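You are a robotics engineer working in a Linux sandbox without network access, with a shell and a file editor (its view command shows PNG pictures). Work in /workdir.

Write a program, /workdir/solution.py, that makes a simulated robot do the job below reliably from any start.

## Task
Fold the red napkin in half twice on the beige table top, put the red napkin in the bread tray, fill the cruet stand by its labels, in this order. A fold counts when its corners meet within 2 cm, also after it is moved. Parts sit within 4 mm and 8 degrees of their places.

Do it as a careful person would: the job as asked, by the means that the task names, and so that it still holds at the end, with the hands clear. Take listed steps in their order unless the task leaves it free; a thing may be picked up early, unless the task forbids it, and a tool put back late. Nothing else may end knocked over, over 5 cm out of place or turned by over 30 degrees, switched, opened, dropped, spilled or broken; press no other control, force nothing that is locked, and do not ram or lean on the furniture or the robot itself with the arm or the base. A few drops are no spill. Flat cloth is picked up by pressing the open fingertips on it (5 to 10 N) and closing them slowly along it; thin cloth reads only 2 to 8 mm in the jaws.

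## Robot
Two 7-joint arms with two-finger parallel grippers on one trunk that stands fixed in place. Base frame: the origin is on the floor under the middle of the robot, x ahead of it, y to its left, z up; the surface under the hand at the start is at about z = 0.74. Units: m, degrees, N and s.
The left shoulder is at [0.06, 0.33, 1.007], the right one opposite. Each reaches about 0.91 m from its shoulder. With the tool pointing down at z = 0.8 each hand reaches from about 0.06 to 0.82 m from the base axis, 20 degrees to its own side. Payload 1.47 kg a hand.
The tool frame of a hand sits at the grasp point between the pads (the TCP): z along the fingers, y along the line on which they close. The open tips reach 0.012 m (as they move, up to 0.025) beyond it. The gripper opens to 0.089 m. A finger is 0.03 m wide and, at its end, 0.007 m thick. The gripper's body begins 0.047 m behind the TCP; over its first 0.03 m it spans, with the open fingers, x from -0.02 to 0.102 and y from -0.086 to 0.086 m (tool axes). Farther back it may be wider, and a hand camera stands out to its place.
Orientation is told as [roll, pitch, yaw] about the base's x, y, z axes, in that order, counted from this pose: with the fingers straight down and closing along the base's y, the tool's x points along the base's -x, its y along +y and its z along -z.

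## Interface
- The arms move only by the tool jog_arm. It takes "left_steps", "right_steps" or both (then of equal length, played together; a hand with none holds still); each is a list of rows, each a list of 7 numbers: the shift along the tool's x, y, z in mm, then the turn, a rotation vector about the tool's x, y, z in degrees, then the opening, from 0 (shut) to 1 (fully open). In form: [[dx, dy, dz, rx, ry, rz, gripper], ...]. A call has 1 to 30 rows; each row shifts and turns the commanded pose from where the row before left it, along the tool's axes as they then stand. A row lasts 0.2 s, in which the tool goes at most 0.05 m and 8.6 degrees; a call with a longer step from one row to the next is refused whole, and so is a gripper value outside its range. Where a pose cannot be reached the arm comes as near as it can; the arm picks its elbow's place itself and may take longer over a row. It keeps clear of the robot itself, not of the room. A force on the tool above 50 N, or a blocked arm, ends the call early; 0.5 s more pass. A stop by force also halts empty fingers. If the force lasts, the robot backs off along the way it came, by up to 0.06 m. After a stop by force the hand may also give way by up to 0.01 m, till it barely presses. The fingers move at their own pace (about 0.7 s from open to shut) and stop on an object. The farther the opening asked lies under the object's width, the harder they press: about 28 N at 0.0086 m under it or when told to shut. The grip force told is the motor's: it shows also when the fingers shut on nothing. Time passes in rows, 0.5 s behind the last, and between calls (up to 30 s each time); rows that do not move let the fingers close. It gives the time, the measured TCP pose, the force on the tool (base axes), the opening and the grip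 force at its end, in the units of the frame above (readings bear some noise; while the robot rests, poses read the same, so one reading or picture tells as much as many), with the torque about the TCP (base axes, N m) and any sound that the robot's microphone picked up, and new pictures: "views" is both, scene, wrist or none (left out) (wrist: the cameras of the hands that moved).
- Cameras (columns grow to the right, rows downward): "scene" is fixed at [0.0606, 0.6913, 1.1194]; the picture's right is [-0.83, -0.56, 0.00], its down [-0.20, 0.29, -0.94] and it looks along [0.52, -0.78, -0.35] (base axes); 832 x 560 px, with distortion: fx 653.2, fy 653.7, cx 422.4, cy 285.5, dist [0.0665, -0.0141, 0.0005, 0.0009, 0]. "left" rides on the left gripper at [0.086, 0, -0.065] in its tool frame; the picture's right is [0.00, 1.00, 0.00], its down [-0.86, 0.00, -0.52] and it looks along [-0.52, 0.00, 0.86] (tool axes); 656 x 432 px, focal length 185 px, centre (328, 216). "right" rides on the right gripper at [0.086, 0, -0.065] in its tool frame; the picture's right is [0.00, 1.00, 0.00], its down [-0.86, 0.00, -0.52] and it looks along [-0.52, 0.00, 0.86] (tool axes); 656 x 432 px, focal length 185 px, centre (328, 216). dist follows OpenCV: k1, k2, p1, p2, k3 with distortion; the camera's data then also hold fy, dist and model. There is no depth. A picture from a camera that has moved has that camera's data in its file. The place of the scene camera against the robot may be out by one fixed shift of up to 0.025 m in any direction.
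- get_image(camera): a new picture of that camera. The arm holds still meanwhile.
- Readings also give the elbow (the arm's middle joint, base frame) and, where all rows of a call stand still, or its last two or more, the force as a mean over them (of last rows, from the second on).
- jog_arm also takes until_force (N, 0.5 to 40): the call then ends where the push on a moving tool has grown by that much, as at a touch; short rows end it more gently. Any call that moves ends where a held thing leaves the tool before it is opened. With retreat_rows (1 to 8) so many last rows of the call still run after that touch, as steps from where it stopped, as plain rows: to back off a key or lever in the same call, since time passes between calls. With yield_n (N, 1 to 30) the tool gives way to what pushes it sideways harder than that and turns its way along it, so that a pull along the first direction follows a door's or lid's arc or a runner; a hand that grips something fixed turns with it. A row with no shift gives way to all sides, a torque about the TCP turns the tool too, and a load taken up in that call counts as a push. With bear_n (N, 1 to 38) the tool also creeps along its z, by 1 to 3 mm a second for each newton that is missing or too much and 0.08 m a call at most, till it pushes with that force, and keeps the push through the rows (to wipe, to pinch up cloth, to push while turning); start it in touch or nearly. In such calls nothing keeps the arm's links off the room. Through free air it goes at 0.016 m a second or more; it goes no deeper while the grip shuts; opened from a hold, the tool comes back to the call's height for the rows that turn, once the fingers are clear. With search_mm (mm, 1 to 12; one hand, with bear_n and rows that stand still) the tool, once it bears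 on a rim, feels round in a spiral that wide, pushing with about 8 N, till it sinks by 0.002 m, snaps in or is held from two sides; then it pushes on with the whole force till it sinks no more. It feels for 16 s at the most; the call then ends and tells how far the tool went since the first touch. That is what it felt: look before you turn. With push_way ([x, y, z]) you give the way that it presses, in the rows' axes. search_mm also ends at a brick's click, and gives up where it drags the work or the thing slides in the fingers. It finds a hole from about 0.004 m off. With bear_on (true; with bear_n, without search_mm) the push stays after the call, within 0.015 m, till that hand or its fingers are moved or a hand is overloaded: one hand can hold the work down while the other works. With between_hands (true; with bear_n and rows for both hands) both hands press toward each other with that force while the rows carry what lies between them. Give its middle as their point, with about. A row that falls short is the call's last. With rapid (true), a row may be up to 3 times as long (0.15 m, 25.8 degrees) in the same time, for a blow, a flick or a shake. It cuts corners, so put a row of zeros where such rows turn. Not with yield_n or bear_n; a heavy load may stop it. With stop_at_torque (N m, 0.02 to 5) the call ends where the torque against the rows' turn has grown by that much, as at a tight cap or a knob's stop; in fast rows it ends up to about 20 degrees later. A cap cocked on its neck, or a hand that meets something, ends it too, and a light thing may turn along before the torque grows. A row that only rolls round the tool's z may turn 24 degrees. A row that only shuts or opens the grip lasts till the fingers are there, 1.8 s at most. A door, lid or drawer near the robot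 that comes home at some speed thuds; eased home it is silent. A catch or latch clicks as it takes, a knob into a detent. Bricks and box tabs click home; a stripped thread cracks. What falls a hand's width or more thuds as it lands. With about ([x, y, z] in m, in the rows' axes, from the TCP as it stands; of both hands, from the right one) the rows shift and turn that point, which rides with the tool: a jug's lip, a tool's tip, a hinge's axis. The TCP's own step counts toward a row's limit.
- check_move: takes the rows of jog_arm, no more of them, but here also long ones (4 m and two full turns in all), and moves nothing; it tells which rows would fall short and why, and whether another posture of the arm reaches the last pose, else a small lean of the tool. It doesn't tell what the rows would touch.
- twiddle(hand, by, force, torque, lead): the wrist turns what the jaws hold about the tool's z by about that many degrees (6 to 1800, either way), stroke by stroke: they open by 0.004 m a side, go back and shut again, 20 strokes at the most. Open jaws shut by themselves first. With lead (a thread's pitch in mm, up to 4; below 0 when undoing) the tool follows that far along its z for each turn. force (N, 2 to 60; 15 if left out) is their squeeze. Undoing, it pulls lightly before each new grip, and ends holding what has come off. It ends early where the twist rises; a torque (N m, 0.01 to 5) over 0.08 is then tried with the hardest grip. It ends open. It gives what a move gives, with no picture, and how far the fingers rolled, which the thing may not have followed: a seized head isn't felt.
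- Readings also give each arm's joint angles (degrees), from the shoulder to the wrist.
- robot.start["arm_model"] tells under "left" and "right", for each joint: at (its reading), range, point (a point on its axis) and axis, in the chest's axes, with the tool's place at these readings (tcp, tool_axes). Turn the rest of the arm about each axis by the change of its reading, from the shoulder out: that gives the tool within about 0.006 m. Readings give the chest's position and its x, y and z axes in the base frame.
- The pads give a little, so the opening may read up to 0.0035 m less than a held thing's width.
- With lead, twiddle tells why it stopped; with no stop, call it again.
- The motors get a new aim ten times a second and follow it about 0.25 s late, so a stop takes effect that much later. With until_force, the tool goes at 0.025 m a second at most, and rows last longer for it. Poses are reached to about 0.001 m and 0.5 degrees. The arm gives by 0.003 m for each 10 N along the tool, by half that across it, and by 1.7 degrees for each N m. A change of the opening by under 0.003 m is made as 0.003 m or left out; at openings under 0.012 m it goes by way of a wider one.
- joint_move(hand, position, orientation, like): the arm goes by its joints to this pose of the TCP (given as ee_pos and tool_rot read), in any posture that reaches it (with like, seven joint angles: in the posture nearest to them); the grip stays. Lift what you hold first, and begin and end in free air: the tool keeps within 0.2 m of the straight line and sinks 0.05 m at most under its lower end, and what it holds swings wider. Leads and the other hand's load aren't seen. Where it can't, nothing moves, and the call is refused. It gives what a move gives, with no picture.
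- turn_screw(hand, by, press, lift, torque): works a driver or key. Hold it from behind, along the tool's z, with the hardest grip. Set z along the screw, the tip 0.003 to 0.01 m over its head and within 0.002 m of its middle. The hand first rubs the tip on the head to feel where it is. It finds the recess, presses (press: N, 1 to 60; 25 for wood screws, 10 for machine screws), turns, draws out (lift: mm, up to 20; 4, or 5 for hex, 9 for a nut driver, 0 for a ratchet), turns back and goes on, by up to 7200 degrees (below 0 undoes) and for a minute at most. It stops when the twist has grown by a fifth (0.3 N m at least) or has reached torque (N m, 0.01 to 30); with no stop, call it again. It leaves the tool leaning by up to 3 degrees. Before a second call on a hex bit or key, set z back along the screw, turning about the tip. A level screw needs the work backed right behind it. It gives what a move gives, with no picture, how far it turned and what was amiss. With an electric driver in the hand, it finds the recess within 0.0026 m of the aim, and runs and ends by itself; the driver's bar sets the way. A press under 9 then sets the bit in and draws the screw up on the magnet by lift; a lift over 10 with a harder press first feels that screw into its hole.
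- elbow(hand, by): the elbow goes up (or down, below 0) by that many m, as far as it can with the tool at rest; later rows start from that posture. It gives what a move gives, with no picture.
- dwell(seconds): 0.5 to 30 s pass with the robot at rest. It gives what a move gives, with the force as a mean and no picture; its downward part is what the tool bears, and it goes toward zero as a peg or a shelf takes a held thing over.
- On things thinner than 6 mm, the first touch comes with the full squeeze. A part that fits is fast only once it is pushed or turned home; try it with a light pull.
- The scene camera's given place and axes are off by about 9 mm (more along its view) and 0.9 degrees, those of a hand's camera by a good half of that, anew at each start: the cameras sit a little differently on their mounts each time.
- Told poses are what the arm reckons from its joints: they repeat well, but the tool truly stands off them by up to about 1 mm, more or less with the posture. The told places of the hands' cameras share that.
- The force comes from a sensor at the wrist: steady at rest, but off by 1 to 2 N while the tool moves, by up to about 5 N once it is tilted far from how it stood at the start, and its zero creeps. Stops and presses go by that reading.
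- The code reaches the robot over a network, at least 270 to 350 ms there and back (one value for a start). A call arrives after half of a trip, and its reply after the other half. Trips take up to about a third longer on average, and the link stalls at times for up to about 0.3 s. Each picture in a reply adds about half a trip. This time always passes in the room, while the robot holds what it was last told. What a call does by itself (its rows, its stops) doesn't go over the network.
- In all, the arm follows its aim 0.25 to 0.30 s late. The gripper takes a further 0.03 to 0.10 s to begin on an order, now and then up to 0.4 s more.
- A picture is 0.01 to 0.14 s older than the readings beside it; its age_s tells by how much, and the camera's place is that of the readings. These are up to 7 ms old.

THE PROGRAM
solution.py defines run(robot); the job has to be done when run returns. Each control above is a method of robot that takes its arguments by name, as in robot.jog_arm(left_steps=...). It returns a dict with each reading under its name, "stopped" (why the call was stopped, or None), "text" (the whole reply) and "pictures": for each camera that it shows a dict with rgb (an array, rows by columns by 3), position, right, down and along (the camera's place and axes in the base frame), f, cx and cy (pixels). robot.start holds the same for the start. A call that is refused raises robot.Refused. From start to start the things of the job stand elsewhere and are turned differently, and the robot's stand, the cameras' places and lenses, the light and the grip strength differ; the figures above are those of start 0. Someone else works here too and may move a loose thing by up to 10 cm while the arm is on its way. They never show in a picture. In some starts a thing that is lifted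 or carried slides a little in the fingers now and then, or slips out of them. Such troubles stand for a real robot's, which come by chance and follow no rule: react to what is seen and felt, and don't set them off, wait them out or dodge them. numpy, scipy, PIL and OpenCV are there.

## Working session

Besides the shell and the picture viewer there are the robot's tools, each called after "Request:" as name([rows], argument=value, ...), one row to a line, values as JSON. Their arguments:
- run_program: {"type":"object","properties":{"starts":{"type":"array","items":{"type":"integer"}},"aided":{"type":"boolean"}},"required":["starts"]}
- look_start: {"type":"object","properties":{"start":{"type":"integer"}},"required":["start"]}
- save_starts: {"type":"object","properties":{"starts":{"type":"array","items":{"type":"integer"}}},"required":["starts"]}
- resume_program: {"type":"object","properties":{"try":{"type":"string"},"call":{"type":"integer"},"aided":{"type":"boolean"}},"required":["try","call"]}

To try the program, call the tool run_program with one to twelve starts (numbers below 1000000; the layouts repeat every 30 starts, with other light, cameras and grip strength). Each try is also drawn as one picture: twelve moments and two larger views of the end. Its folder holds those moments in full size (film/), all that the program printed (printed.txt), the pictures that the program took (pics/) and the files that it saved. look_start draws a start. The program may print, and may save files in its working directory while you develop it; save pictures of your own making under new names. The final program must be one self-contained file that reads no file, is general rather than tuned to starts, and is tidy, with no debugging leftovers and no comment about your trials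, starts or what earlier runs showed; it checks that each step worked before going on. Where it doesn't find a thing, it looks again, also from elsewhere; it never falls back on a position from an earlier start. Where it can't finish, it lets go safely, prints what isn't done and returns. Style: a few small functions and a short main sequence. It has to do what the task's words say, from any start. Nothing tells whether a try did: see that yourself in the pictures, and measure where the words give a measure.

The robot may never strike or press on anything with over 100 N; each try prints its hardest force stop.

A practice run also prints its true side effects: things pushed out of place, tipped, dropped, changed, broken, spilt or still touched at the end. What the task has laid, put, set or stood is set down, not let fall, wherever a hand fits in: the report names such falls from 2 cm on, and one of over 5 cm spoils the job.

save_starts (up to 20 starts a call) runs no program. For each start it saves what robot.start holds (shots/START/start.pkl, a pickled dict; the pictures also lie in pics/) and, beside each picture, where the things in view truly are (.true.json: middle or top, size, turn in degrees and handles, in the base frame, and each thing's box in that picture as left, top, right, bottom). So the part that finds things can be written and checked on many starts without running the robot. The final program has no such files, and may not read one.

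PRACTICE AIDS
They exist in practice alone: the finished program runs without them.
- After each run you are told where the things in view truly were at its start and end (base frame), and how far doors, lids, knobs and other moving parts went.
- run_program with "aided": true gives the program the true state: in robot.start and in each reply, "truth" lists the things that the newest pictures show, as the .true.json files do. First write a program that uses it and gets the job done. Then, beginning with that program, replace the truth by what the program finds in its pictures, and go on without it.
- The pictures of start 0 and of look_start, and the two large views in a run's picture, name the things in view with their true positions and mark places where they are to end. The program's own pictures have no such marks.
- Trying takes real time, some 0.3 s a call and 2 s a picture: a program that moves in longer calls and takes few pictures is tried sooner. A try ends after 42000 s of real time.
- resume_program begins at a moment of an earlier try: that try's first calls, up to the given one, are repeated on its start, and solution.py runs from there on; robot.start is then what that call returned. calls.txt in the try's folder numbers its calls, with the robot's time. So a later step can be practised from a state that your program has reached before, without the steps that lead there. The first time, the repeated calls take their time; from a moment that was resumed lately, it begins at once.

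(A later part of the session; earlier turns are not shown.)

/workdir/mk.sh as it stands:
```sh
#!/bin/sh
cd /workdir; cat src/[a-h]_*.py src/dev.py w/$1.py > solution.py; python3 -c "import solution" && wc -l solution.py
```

```bash
cd /workdir && cat src/f_cloth.py
```

```text
# ---------------------------------------------------------------- handling cloth
# A hold is (offset, spin, lean): a hand's place, spin and lean along the line that the hands share.

PINCH_WIDTH, PINCH_Z = 0.04, 0.767
STILL, LEFT_SHOULDER, CHANCE = vec(0, 0), vec(0.06, 0.33), np.random.default_rng(0)


def hold_poses(rig, holds, place, z, line, roll=0):
    """Poses for the holds; roll points the fingers to the right of their line, about their tips."""
    aside, rolled = heading(line - 90), FINGERTIP * (heading(roll) - (1, 0))
    return {hand: rig.arms[hand].in_reach(vec(place + offset * heading(line) - rolled[1] * aside, z + rolled[0],
                                              line + spin, lean * heading(line) + roll * aside))
            for hand, (offset, spin, lean) in holds.items()}


def widened(holds, by):
    return {hand: (offset + by / 2 * np.sign(offset), spin, lean) for hand, (offset, spin, lean) in holds.items()}


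def hand_spin(arm, at, axis, turn, goal):
    """A spin along this axis that leaves the wrist room to turn on by turn on its way to goal."""
    outward = bearing(np.array([at, goal]) - arm.shoulder[:2])
    spins = wrap(axis + vec(0, 180), outward[0])
    strain = np.maximum(np.abs(spins - outward[0]), np.abs(spins + turn - outward[1]))
    return spins[(np.maximum(strain, 160) - arm.sign * np.sin(np.radians(spins + turn))).argmin()]


def room_to_pinch(scene, pose, stroke=STILL):
    """Whether both fingertips would rest on the table there, not too near the robot and clear of all else."""
    on_table = abs(tool_axes(pose)[2, 1]) < 0.08 and pose[0] > scene.table[0] - 0.36 and pose[1] < scene.table[1] + 0.345
    if not on_table or pose[0] < 0.24 or norm(pose[:2] - LEFT_SHOULDER) < 0.243:
        return False
    places = pose[:3] + np.array([vec(STILL, -0.005), vec(stroke, -0.005)])
    return room_for(*hand_balls(places, tool_axes(pose), PINCH_WIDTH), scene.obstacles()).min() > 0.003


def hands_apart(poses):
    (left, radii), (right, _) = (hand_balls(pose[:3], tool_axes(pose), PINCH_WIDTH) for pose in poses.values())
    return (norm(left[:, None] - right) - radii[:, None] - radii).min() > 0.02


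def touch_down(rig, poses, opening):
    """Bring the fingertips from above to just over the table; rises again if something is in the way."""
    stopped = rig.move({hand: [dict(to=pose + (0, 0, 0.08, 0, 0, 0), opening=opening), dict(to=pose, rows=3)]
                        for hand, pose in poses.items()}, step=0.048)
    if stopped:
        rig.move({hand: dict(by=(0, 0, 0.06)) for hand in poses})
    return not stopped


def pinch(rig, poses, outward=STILL, force=7, layers=None):
    """Pinch up the cloth at each hand's pose and lift it a little; lets go again unless all hands hold some.

    At an edge that faces outward the inner finger stands still, so that the rest of the cloth stays put.
    Where several layers have to be caught, layers gives the hand and the least and most that its jaws then read.
    """
    if not touch_down(rig, poses, PINCH_WIDTH):
        return False
    for _ in range(3):
        if (gap := max(map(rig.width, poses))) > 0.015:
            rig.opening.update(dict.fromkeys(poses, gap))
            shut = dict(opening=0, by=vec(outward * (0.003 - gap / 2), 0), rows=gap / (0.004 if outward.any() else 0.007))
            rig.move({hand: [dict(rows=5), shut] for hand in poses}, bear_n=force)
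    rig.move({hand: dict(by=(0, 0, 0.02)) for hand in poses})
    peek(rig, 'pinched', *(layers[:1] if layers else []))
    if holds_cloth(rig, poses) and (layers is None or layers[1] < rig.width(layers[0]) < layers[2]):
        return True
    rig.move({hand: dict(z=pose[2] + 0.004) for hand, pose in poses.items()})
    let_go(rig, poses, outward, PINCH_WIDTH + 0.005)
    return False


def holds_cloth(rig, hands):
    return all(0.0006 < rig.width(hand) < 0.02 for hand in hands)


def let_go(rig, hands, way=None, opening=PINCH_WIDTH):
    """Open the fingers and rise. Given a way, one finger holds the cloth down and the other strokes it flat that way."""
    if way is None:
        rig.move({hand: dict(opening=opening, rows=3) for hand in hands})
    else:
        stroke = dict(opening=opening, by=vec(way * (opening / 2 - 0.002), -1.3 * opening ** 2), rows=opening / 0.006)
        rig.move({hand: [dict(rows=5), stroke] for hand in hands}, bear_n=7)
    rig.move({hand: dict(by=(0, 0, 0.07), rows=3) for hand in hands})


def draw_taut(rig, holds, line, longest):
    """Part the hands until the hanging cloth is taut between them; returns the holds for that width."""
    def span():
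        return norm(rig.pose("left")[:2] - rig.pose("right")[:2])

    rig.move({"right": dict(by=vec((span() - longest) * heading(line), 0))}, until_force=2.5, step=0.002)
    log('  taut', round(2 * holds["left"][0], 4), round(span(), 4), round(longest, 4))
    return widened(holds, span() - 0.003 - 2 * holds["left"][0])


def carry(rig, holds, stops):
    """Take the held cloth through (place, height, line, rows) stops, each with a roll if need be."""
    poses = [(hold_poses(rig, holds, place, z, line, *roll), rows) for place, z, line, rows, *roll in stops]
    return rig.move({hand: [dict(to=pose[hand], rows=rows) for pose, rows in poses] for hand in holds}, step=0.048)


def hoist(rig, holds, lines, place, z):
    """Lift the held cloth clear and bring it to hang over a place, turning it from one line to the other."""
    here = np.mean([rig.pose(hand)[:2] for hand in holds], 0)
    carry(rig, holds, [(here + share * (place - here), z - 0.1 * (1 - share) * (z > 1), np.interp(share, (0, 1), lines), 3)
                       for share in (0.1, 0.6, 1, 1)])
    peek(rig, 'hang', 'scene')


def lay(rig, holds, lines, end, side, length):
    """Lift cloth that will hang by this length and lay it down as far as end.

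    The hands move to the right of their line, or with side -1 to its left.
    """
    way, touch, line = side * heading(lines[1] - 90), TABLE_Z + 0.002 + length, lines[1]
    start, low = end - (length - 0.01) * way, PINCH_Z + 0.002
    hoist(rig, holds, lines, start - 0.03 * way, touch + 0.03)
    carry(rig, holds, [(start + 0.02 * way, touch - 0.012, line, 3), (end - 0.015 * way, low + 0.016, line, length / 0.026),
                       (end, low, line, 2)])
    peek(rig, 'laid')


# ---------------------------------------------------------------- spreading the napkin

def hem_spots(napkin, first, last, way, depth=0.021):
    """Choices of (place, outward) for pinching near both ends of a straight stretch of outline, and the way inward."""
    along = unit(napkin.at(last) - napkin.at(first))
    inward = depth * way * left_of(along)
    return [[(napkin.at(end + side * way * slide) + inward, -side * along) for slide in (7, 14, 21, 28)]
            for end, side in ((first, 1), (last, -1))], inward


def lifting_pairs(napkin, free_side, turn):
    """Pairs of places that may be neighbouring corners, as (merit, choices, inward or None).

    What hung lowest, towards free_side, is the surest; with turn, the right edge comes first.
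    """
    angles, free = napkin.angles(12), free_side * (napkin.outline - napkin.outline.mean(0))[:, 0]
    for pair in map(list, itertools.combinations(napkin.tips(), 2)):
        tips = napkin.outline[pair]
        outward = [unit(napkin.at(tip) - (napkin.at(tip - 12) + napkin.at(tip + 12)) / 2) for tip in pair]
        merit = (np.interp(norm(tips[0] - tips[1]), (0, SIDE, 0.34, 0.5), (0, 0.48, 0.48, 0)) + 2 * free[pair].max()
                 - 0.0015 * np.maximum(angles[pair] - 90, 0).sum())
        yield (merit - (napkin.area > 0.7),
               [[(tip - depth * out, out) for depth in (0.019, 0.03, 0.045)] for tip, out in zip(tips, outward)], None)
    for tip, way in itertools.product(napkin.tips(), (-1, 1) if free_side else ()):
        count = napkin.straight_run(tip, way)
        pair = [tip, min((tip + way * np.arange(max(count - 20, 0), count + 1)) % len(angles), key=lambda i: angles[i])]
        length, blunt = norm(napkin.at(pair[0]) - napkin.at(pair[1])), np.minimum(np.abs(angles[pair] - 90), 60)
        if length > 0.17:
            yield (0.3 + 1.5 * length + np.sort(free[pair]) @ (0.3, 2) - blunt @ (0.002, 0.001), *hem_spots(napkin, *pair, way))
    if napkin.area > 0.85:
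        ends, flaws = norm(napkin.corners()[:, None] - napkin.outline).argmin(1), napkin.flaws()
        for side, liking in enumerate((0.03 if turn else -0.007, 0.008 * free_side, -0.1, -0.008 * free_side)):
            yield 2 + liking - flaws[side], *hem_spots(napkin, *ends[[side, side - 3]], 1)


def plan_pinches(rig, scene, choices):
    """Poses for both hands at the first free choices, the line between them, and the holds along it."""
    spots = [next(((at, out) for at, out in end if room_to_pinch(scene, vec(at, PINCH_Z, bearing(out), 0, 0))), None)
             for end in choices]
    if None in spots:
        return None
    spots.sort(key=lambda spot: -spot[0] @ (0.2, 1))
    across = spots[0][0] - spots[1][0]
    line, poses, holds = wrap(bearing(across), 90), {}, {}
    for (hand, arm), (at, out) in zip(rig.arms.items(), spots):
        turn, offset = wrap(90 * arm.sign - bearing(out), 90 - line), arm.sign * (norm(across) / 2 + 0.003)
        spin = hand_spin(arm, at, bearing(out), turn, scene.spread + (-0.15, offset))
        poses[hand], holds[hand] = arm.in_reach(vec(at, PINCH_Z, spin, 0, 0)), (offset, spin + turn - 90, 0)
    if all(room_to_pinch(scene, pose) for pose in poses.values()) and hands_apart(poses):
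        if hands_apart(hold_poses(rig, holds, scene.spread, 1, 90)):
            return poses, line, holds
    return None


def lay_out(rig, scene, holds, line, free_side):
    """Lay the napkin, held by a hem, flat with its free edge far from the robot (1) or near it (-1)."""
    lay(rig, holds, (line, 90), scene.spread - (0.124 * free_side, 0), -free_side, SIDE - 0.02)
    let_go(rig, holds, vec(-free_side, 0))
    return free_side


def shake_out(rig, scene, poses, line, holds, inward):
    """Lift the napkin by two places, let it hang and lay it out; returns the side of its free edge."""
    log('pair', inward is not None, False, poses['left'].round(2), poses['right'].round(2))
    if not pinch(rig, poses, STILL if inward is None else -unit(inward)):
        return None
    if inward is not None:
        return lay_out(rig, scene, holds, line, np.sign(heading(line - 90) @ inward))
    middle = scene.spread
    carry(rig, widened(holds, 0.04), [(middle + (0, 0.04), 1.0, 90, 1)])
    rig.move({"right": dict(to=vec(middle[0], rig.pose("left")[1] - 0.37))}, until_force=2.5)
    span = min(rig.pose("left")[1] - rig.pose("right")[1] - 0.01, 0.3)
    lay(rig, widened(holds, span - 2 * holds["left"][0]), (90, 90), middle - (0.11, 0), -1, 0.25)
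    let_go(rig, holds)
    return 1


def draw_out(rig, scene, pose, length=0.24):
    """Lift the napkin with the left hand alone, to hang by about this length, and lay it in the open."""
    rig.rest("right")
    if pinch(rig, {"left": pose}):
        lay(rig, {"left": (0, pose[3] - 90, 0)}, (90, 90), scene.spread + (-0.07, 0.03), -1, length)
        let_go(rig, ["left"])
    gather(rig, scene.spread)
    return 1


def fetch(rig, scene, napkin):
    """Draw out a napkin that two hands cannot get at."""
    log('pair F F')
    spots = napkin.outline[::5] + 0.025 * left_of(unit(np.roll(napkin.outline, -3, 0) - np.roll(napkin.outline, 3, 0)))[::5]
    for spot, spin in itertools.product(sorted(spots, key=lambda spot: norm(spot - scene.spread + (0.1, -0.1))), (0, 45, -45, 90)):
        if room_to_pinch(scene, vec(spot, PINCH_Z, spin, 0, 0)):
            if room_to_pinch(scene, pose := rig.arms["left"].in_reach(vec(spot, PINCH_Z, spin, 0, 0))):
                return draw_out(rig, scene, pose)
    raise Failed("the napkin cannot be reached")


def smooth(rig, scene, napkin):
    """Stroke crumpled corners flat, outwards; tells whether there were any."""
    square, stroked = napkin.square(), False
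    for corner, missing in zip(square, napkin.missing()):
        out = unit(corner - square.mean(0))
        hand, start = HANDS[int(out[1] < 0)], corner - max(0.06, 2 * missing + 0.02) * out
        arm = rig.arms[hand]
        pose = arm.in_reach(vec(start, PINCH_Z, wrap(bearing(out) + 90, bearing(start - arm.shoulder[:2]), 180), 0, 0))
        if 0.008 < missing < 0.04 and room_to_pinch(scene, pose, 0.055 * out):
            log('SMOOTH', hand, round(missing, 3), pose.round(2))
            if touch_down(rig, {hand: pose}, 0.004):
                let_go(rig, [hand], out, 0.075)
            rig.move({hand: dict(to=lookouts(rig, scene.spread)[hand], opening=OPEN)})
            stroked = True
    return stroked


def spread(rig, scene, facing):
    """Work the napkin open until it lies flat. If it is folded, facing is the way that its top layer's free edge faces."""
    free_side, best, flawed = 0, 0, 0
    for k in range(ROUNDS):
        released = np.array([rig.pose(hand)[:2] for hand in HANDS])
        napkin = look(rig, scene, str(k))
        if napkin.area > 0.85 and not napkin.is_flat() and smooth(rig, scene, napkin):
            napkin = look(rig, scene, str(k) + 's')
        if napkin.is_flat():
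            return napkin
        stuck, best = napkin.area < min(best + 0.03, 0.8), max(best, napkin.area)
        flawed += napkin.area > 0.85

        def liking(pair):
            again = all(norm(released - choices[0][0]).min() < 0.045 for choices in pair[1])
            return pair[0] + 0.08 * stuck * CHANCE.normal() - 0.3 * (again and napkin.area < 0.8)

        pairs = sorted(lifting_pairs(napkin, free_side, flawed % 3 == 0), key=liking, reverse=True)
        if facing is not None:
            ends = [(napkin.outline @ (facing + side * left_of(facing))).argmax() for side in (-1, 1)]
            pairs, facing = [(0, *hem_spots(napkin, *ends, 1, 0.04))] + pairs, None
        plan = next(((*plan, inward) for _, choices, inward in pairs if (plan := plan_pinches(rig, scene, choices))), None)
        free_side = (shake_out(rig, scene, *plan) if plan else fetch(rig, scene, napkin)) or free_side
    raise Failed("the napkin does not lie flat")


# ---------------------------------------------------------------- folding the napkin

FOLD_LINE, SECOND_FOLD_AT = 25, (-0.245, 0.155)
FLAP, HEM_MARGINS = 0.036, {"left": 0.006, "right": 0.011}


def hem_place(table, way):
    """Where the middle of the hems is to lie, facing this way, for the doubled napkin to be on the table and in reach."""
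    return table + ((-0.194, min(0.27, 0.343 - table[1])) if way[1] > 0 else (-0.139, 0.12))


def edge_holds(rig, ends, depth, goal_line, inset=0.014, leans=(0, 0)):
    """Poses, line and holds for the hands near both ends of an edge (given anticlockwise), this deep inside it."""
    left, right = sorted(ends, key=lambda end: -end @ (0.2, 1))
    line, holds = wrap(bearing(left - right), 90), {}
    for (hand, arm), end, lean in zip(rig.arms.items(), (left, right), leans):
        spin = hand_spin(arm, end, line, goal_line - line, end)
        holds[hand] = (arm.sign * (norm(left - right) / 2 - inset), spin - line, lean)
    place = ends.mean(0) + depth * left_of(unit(ends[1] - ends[0]))
    return hold_poses(rig, holds, place, PINCH_Z, line), line, holds


def free_corners(rig, place, way):
    """The two corners that lie ahead of the hands, each as its own hand sees it."""
    found = []
    for hand in HANDS:
        napkin = Napkin([rig.look(hand)], place)
        sideways = unit(rig.pose(hand)[:2] - place)
        found.append(napkin.corner(way + sideways, (napkin.outline - place) @ way > 0.045))
    return np.array(found)


def line_up(rig, holds, place, line, side):
    """Lower the held hem by steps, following the hem under it as that shifts; returns the place and line it ends at.

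    The upper hem is to end a little short of the lower one, so that a finger can later catch both.
    """
    for height in (0.02, 0.01):
        carry(rig, holds, [(place, PINCH_Z + height, line, 5)])
        way, rig.robot.tag = side * heading(line - 90), f'laid{height}'
        left, right = (overhang(rig.look(hand), place + (offset - 0.015 * np.sign(offset)) * heading(line)
                                + (FLAP + HEM_MARGINS[hand]) * way, way) for hand, (offset, _, _) in holds.items())
        log('  overhang', round(left, 4), round(right, 4), place, round(line, 2)); nap('lineup')
        place, line = place + (left + right) / 2 * way, line - side * np.degrees((left - right) / SIDE)
    carry(rig, holds, [(place, PINCH_Z + 0.004, line, 3)])
    return place, line


def first_fold(rig, scene, napkin):
    """Lift the napkin by a hem, lay its lower half down, and set the held corners on the free ones.

    Returns the way that the hems then face, or None if the napkin is still unfolded.
    """
    for ends in napkin.corners()[[[3, 0], [1, 2], [0, 1]]]:
        poses, line, holds = edge_holds(rig, ends, 0.024, FOLD_LINE)
        if all(room_to_pinch(scene, pose) for pose in poses.values()):
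            break
    outward = -left_of(unit(ends[1] - ends[0]))
    log('pair', True, False, poses['left'].round(2), poses['right'].round(2))
    if not pinch(rig, poses, outward):
        return None
    side = np.sign(heading(line - 90) @ outward)
    way = side * heading(FOLD_LINE - 90)
    hem = hem_place(scene.table, way)
    for _ in range(2):
        hoist(rig, holds, (line, FOLD_LINE), hem + 0.025 * way, PINCH_Z + SIDE)
        holds, line = draw_taut(rig, holds, FOLD_LINE, SIDE - 0.005), FOLD_LINE
        carry(rig, holds, [(hem - back * way, PINCH_Z + height, line, rows) for back, height, rows in
                           ((-0.01, 0.289, 2), (0.06, 0.267, 3), (0.2, 0.141, 7), (0.195, 0.108, 2), (0.14, 0.085, 4))])
        rig.robot.tag = 'half'
        targets = free_corners(rig, hem - 0.14 * way, way)
        log('targets', targets.round(3).tolist(), 'span', round(norm(targets[0] - targets[1]), 3), (targets - hem) @ way); nap('half')
        if holds_cloth(rig, holds) and -0.012 < norm(targets[0] - targets[1]) - SIDE < 0.02 and np.ptp(targets @ way) < 0.025:
            break
    else:
        lay_out(rig, scene, holds, line, -side)
        return None
    line = wrap(bearing(targets[0] - targets[1]), FOLD_LINE)
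    place = targets.mean(0) - 0.0045 * heading(line) - (FLAP + 0.005) * side * heading(line - 90)
    place, line = line_up(rig, holds, place, line, side)
    peek(rig, 'laid', *holds)
    way = side * heading(line - 90)
    let_go(rig, holds, way)
    peek(rig, 'unironed', 'left')
    if touch_down(rig, hold_poses(rig, widened(holds, -0.022), place - 0.004 * way, PINCH_Z + 0.002, line), 0.004):
        let_go(rig, holds, way, 0.052)
    return way


def middle_line(napkin, hem_way):
    """Both ends of the line that halves the doubled napkin, square to its hem; the end at the hem comes last."""
    along, middle = heading(wrap(bearing(hem_way) + 90, 0, 180)), napkin.outline.mean(0)
    near, far = (napkin.crossings(middle + end * along, hem_way)[1] for end in (-0.11, 0.11))
    along = unit(far - near)
    hem_way = left_of(along) * np.sign(left_of(along) @ hem_way)
    hem = (napkin.outline - near)[(napkin.outline - near) @ hem_way > -0.04] @ along
    return napkin.crossings(near + ((hem.min() + hem.max()) / 2 + 0.0045) * along, hem_way)


def pinch_middle(rig, scene, hem_way, slack):
    """Pinch up both layers of the doubled napkin along their middle; returns the holds and their line.

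    Returns None if the corners of the first fold do not meet, or if the lower layer is not caught.
    """
    hem_hand = HANDS[int(hem_way[1] < 0)]
    leans, skew = ((-13, 8), 0.002) if hem_hand == "left" else ((-3, 13), -0.0035)
    for _ in range(2):
        napkin = look(rig, scene, 'F1')
        if not 0.43 < napkin.area < 0.58:
            return None
        ends = middle_line(napkin, hem_way)
        hem_way = unit(ends[1] - ends[0])
        poses, line, holds = edge_holds(rig, ends, 0, bearing(hem_way) % 180, 0.019, leans)
        rig.move({hand: [dict(to=pose, by=(0, 0, 0.08)), dict(by=(0, 0, -0.04))] for hand, pose in poses.items()})
        rig.robot.tag = 'hover'
        view = rig.look(hem_hand)
        gaps = hem_gaps(view, ends.mean(0), hem_way); log('HEMGAPS', gaps); nap('hover')
        if (gaps > slack * vec(0.016, 0.012)).any():
            return None
        ends[1] += np.clip(overhang(view, ends[1], hem_way), -0.008, 0.008) * hem_way
        poses, line, holds = edge_holds(rig, ends + np.outer((-skew, skew), heading(line - 90)), 0, line, 0.019, leans)
        log('MID', hem_hand, ends.round(4).tolist(), {h: p.round(4).tolist() for h, p in poses.items()})
        if pinch(rig, poses, STILL, 10, (hem_hand, 0.0021 / slack, 0.005)):
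            return holds, line
    return None


def second_fold(rig, scene, holds, line):
    """Lift the doubled napkin, held along its middle, so that its halves hang together, and lay them down.

    Returns the place of the fold and the way that the open end faces.
    """
    along, end = heading(line - 90), scene.table + SECOND_FOLD_AT
    rig.move({hand: dict(by=(0, 0, 0.025)) for hand in holds}); peek(rig, 'mid', *holds)
    for name in VAR['landings']:
        stops = LANDINGS[name]
        hoist(rig, holds, (line, line), end + stops[0][0] * along, PINCH_Z + 0.17)
        carry(rig, holds, [(end + ahead * along, PINCH_Z + height, line, rows, roll) for ahead, height, rows, roll in stops])
        peek(rig, 'lay' + name, 'left')
    let_go(rig, holds, opening=0.03)
    return end, along


def inspect(rig, scene, middle, ways, z=TABLE_Z + 0.003):
    """Look closely with the left hand at the folded napkin's open corner; returns the napkin and its corners' gap."""
    for height in (0.82, 0.85, 0.89):
        pose = rig.arms["left"].in_reach(vec(middle + (0.015, 0.1) @ ways, height, bearing(ways[0]), 0, 0))
        if room_for(*hand_balls(pose[:3], tool_axes(pose), OPEN), scene.obstacles()) > 0.008:
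            break
    rig.move({"left": [dict(to=pose, z=0.9, opening=OPEN), dict(to=pose)]})
    rig.robot.tag = 'inspect'
    view = rig.look("left")
    rig.move({"left": dict(z=0.9)})
    napkin = Napkin([view], middle, z)
    gap = corner_gap(view, napkin, ways, z); log('GAP', round(gap, 4)); nap('inspect')
    return napkin, gap if 0.22 < napkin.area < 0.34 else SIDE / 2


# ---------------------------------------------------------------- putting the napkin in the tray

def slide(rig, start, end, turn):
    """Press on the napkin's middle, and slide and turn it on the table."""
    arm = rig.arms["left"]
    spin = bearing(start - arm.shoulder[:2]) + 45 - turn / 2
    if touch_down(rig, {"left": arm.in_reach(vec(start, PINCH_Z - 0.002, spin, 0, 0))}, 0.08):
        rig.move({"left": [dict(rows=5), dict(by=vec(end - start, 0), spin=spin + turn)]}, step=0.015, bear_n=6)
        rig.move({"left": dict(by=(0, 0, 0.07), rows=3)})


def put_in_tray(rig, scene, napkin, open_way):
    """Draw the folded napkin by its second fold over the tray's rim, so that its corners stay on each other."""
    way, corners = heading(scene.tray[2] - 90), napkin.corners()
    facing = max(left_of(unit(corners - np.roll(corners, -1, 0))), key=lambda out: -out @ open_way)
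    slide(rig, corners.mean(0), scene.tray[:2] - 0.25 * way, wrap(bearing(way) - bearing(facing)))
    holds = {"left": (0, 0, 0)}
    for depth, least in VAR['tray']:
        rig.move({"left": dict(to=vec(scene.tray[:2] - 0.2 * way, 0.98, 0, 0, 0), opening=OPEN)})
        rig.robot.tag = 'slid'
        views = [rig.look("left")]
        napkin = Napkin(views, scene.tray[:2] - 0.25 * way); nap('slid')
        tray, fit = find_tray(views, scene.tray, (0.02, 0.02, 9))
        log('tray', scene.tray, tray, fit, 'DEPTH', depth)
        if fit > 0.4:
            scene.tray = tray
        ends = np.array([napkin.corner(way + side * left_of(way)) for side in (-1, 1)])
        line = bearing(ends[1] - ends[0])
        grip = max(napkin.crossings(ends.mean(0), way), key=lambda end: end @ way) - depth * way
        if pinch(rig, hold_poses(rig, holds, grip, PINCH_Z + 0.003, line), heading(line - 90), 10, ("left", least, 0.02)):
            break
    else:
        return False
    middle, line, high = scene.tray[:2], scene.tray[2], PINCH_Z + 0.08
    carry(rig, holds, [(middle - 0.15 * way, high, line, 5), (middle - 0.06 * way, high, line, 6)])
    peek(rig, 'over', 'scene')
    carry(rig, holds, [(middle + 0.02 * way, PINCH_Z + 0.04, line, 6), (middle + 0.07 * way, PINCH_Z + 0.02, line, 4),
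                       (middle + 0.07 * way, PINCH_Z + 0.01, line, 2)])
    peek(rig, 'laid', *holds)
    let_go(rig, holds, opening=0.03)
    return True
```

```bash
cd /workdir && cat src/g_main.py src/dev.py
```

```text
# ---------------------------------------------------------------- the job

CORNER_GAP, PATIENCE = 0.016, 1500


def slack(rig):
    """By what factor the checks on a fold are eased: a little as time goes on, and wholly once patience runs out."""
    return np.interp(rig.reading["time"], (0.5 * PATIENCE, PATIENCE, PATIENCE + 1), (1, 1.3, 20))


def fold_twice(rig, scene, facing):
    """Fold the napkin, and open it again, until its corners meet; returns it and the ways that its open sides face."""
    while rig.reading["time"] < 1.5 * PATIENCE:
        facing = hem_way = first_fold(rig, scene, spread(rig, scene, facing))
        if hem_way is not None and (held := pinch_middle(rig, scene, hem_way, slack(rig))):
            fold, facing = second_fold(rig, scene, *held)
            ways = np.array([facing, left_of(facing) * np.sign(left_of(facing) @ hem_way)])
            rig.move({hand: dict(z=0.95) for hand in HANDS})
            rig.rest("right")
            napkin, gap = inspect(rig, scene, fold + SIDE / 4 * facing, ways)
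            if gap < CORNER_GAP * slack(rig):
                return napkin, ways
            gather(rig, scene.spread)
    raise Failed("the napkin's corners do not meet")


def fold_into_tray(rig, scene):
    """Fold the napkin and lay it in the tray; it is taken out and folded anew if its corners part on the way."""
    facing = None
    gather(rig, scene.spread)
    while True:
        napkin, ways = fold_twice(rig, scene, facing)
        laid = put_in_tray(rig, scene, napkin, ways[0])
        ways = ways @ turned((scene.tray[2] + 90 - bearing(ways[0])) * UP)[:2, :2].T
        facing = None if laid else ways[0]
        if not laid:
            gather(rig, scene.spread)
        elif (gap := inspect(rig, scene, scene.tray[:2], ways, TABLE_Z + 0.008)[1]) < CORNER_GAP * slack(rig) + 0.003:
            return gap
        else:
            take_out(rig, scene, ways)


def take_out(rig, scene, ways):
    """Lift the napkin out of the tray by its top layer, so that it falls open."""
    pose = vec(scene.tray[:2] + 0.04 * ways.sum(0), PINCH_Z + 0.012, scene.tray[2], 0, 0)
    draw_out(rig, scene, rig.arms["left"].in_reach(pose), 0.33)


def stand_clear(rig):
    """Set down whatever the hands hold, open them and raise them."""
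    for hand in HANDS:
        if rig.opening[hand] == 0:
            rig.move({hand: dict(z=PINCH_Z + 0.005)}, until_force=3)
        if rig.pose(hand)[2] < 1 or rig.opening[hand] == 0:
            rig.move({hand: [dict(opening=max(LOOSE, rig.width(hand)), rows=4), dict(z=1.0)]})


def run(robot):
    rig, left = Rig(robot), ["fold the napkin and put it in the tray", "fill the cruet stand"]
    try:
        find_bearings(rig)
        gap = fold_into_tray(rig, make_room(rig, survey(rig)))
        if gap > 0.02:
            print(f"Not done well: the napkin's corners seem to lie {100 * gap:.1f} cm apart.")
        left.pop(0)
        rig.move({"left": dict(z=1.0)})
        fill_stand(rig)
    except (Failed, robot.Refused) as reason:
        print(f"Not done: {'; '.join(left)} ({reason}).")
    stand_clear(rig)


# ================================================================ DEV
import os, re, pickle, time, traceback
np.set_printoptions(precision=3, suppress=True, linewidth=170)
START = int(re.findall(r'start(\d+)', os.getcwd())[-1]) if 'start' in os.getcwd() else -1
TRUTH = {}
_log = open('log.txt', 'a') if START >= 0 else None
_t0 = time.time()
def log(*a):
    if _log: _log.write(' '.join(map(str, a)) + '\n'); _log.flush()
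class Spy:
    def __init__(s, robot):
        s.r = robot; s.start = robot.start; s.Refused = robot.Refused; s.n = 0; s.calls = 0; s.last = robot.start; s.tag = ''; s.take(robot.start); s.rig = None
    def take(s, o):
        tr = o.get('truth')
        if tr:
            for t in (tr['things'] if isinstance(tr, dict) else tr): TRUTH[t['name']] = t
        if 'left_ee_pos' in o: s.last = o
    def __getattr__(s, name):
        def f(**kw):
            s.calls += 1
            try: o = getattr(s.r, name)(**kw)
            except s.Refused as e:
                log('REFUSED', name, str(e)[:200]); raise
            s.take(o)
            if o.get('stopped'): log(f'  #{s.calls} t{o.get("time")} STOP', o['stopped'][:90])
            if name != 'get_image':
                m = re.findall(r'(?:sound|heard|thud|click)[^\n]*', o.get('text', ''))
                if m: log(f'  #{s.calls} SOUND', m)
            for h, p in (o.get('pictures') or {}).items():
                pickle.dump(dict(pic=p, truth=dict(TRUTH), last={k: v for k, v in s.last.items() if k not in ('pictures', 'arm_model')},
                                 shift=s.rig.mounts.get(h) if s.rig else None), open(f'shot_{s.calls:03d}_{h}_{s.tag}.pkl', 'wb'))
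            return o
        return f
def say(rig, hand, tag=''):
    o = rig.reading
    log(f"#{rig.robot.calls} t{o['time']} wall{time.time()-_t0:.0f} {tag} {hand}", rig.pose(hand), 'q', rig.joints(hand).round(), 'F', o[hand + '_wrist_force'], 'w', o[hand + '_grip_width'])
def devrig(robot):
    spy = Spy(robot); rig = Rig(spy); spy.rig = rig; return rig
def nap(tag=''):
    n = TRUTH.get('red napkin')
    if n:
        c = np.array(n['own_corners']); d = np.sort([norm(a - b) for a, b in itertools.combinations(c, 2)])
        log('  NAP', tag, n['own_corners'], 'top', n['top_z'], 'mm', (1000 * d).round().astype(int))
def peek(rig, tag, *cams):
    rig.robot.tag = tag
    for c in cams: rig.picture(c)
    for h in HANDS: say(rig, h, tag)
    if cams: nap(tag)
ROUNDS = 20
TRY = int(re.findall(r'runs/(\d+)', os.getcwd())[-1]) if 'runs' in os.getcwd() else 0
NM = dict(salt='salt cellar', pepper='pepper pot', oil='oil cruet', vinegar='vinegar cruet', herbs='herb shaker')
def err(n, p):
    t = TRUTH.get(NM.get(n, 'cruet stand'))
    return f"err {((vec(p)[:2] - t['centre'][:2]) * 1000).round(1)} tilt {t['tilt']} z {t['foot_top_z']}" if t else ''
def compare(sc):
    if TRUTH: log('  cmp', ' '.join(f"{n}:{1000 * norm(sc.cruets[n][:2] - TRUTH[NM[n]]['centre'][:2]):.0f}" if n in sc.cruets else n + ':MISSING' for n in NM if NM[n] in TRUTH), [n for n in NM if TRUTH.get(NM[n], {}).get('tilt', 0) > 10])
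def look(rig, scene, tag):
    rig.robot.tag = 'look' + tag; n = look_at_napkin(rig, scene.spread)
    log('ROUND', tag, 'call', rig.robot.calls, 'area', round(n.area, 3), side_lengths(n.corners()), n.missing(), 't', rig.reading['time'], 'wall', round(time.time() - _t0)); nap()
    if time.time() - _t0 > WALL and tag[0] != 'F': raise Failed('wall cap')
    return n
VAR = dict(iron=0, opening=.04, strict=1); WALL = 1e9
```

```bash
cd /workdir && ./mk.sh x6
```

```text
1641 solution.py
```

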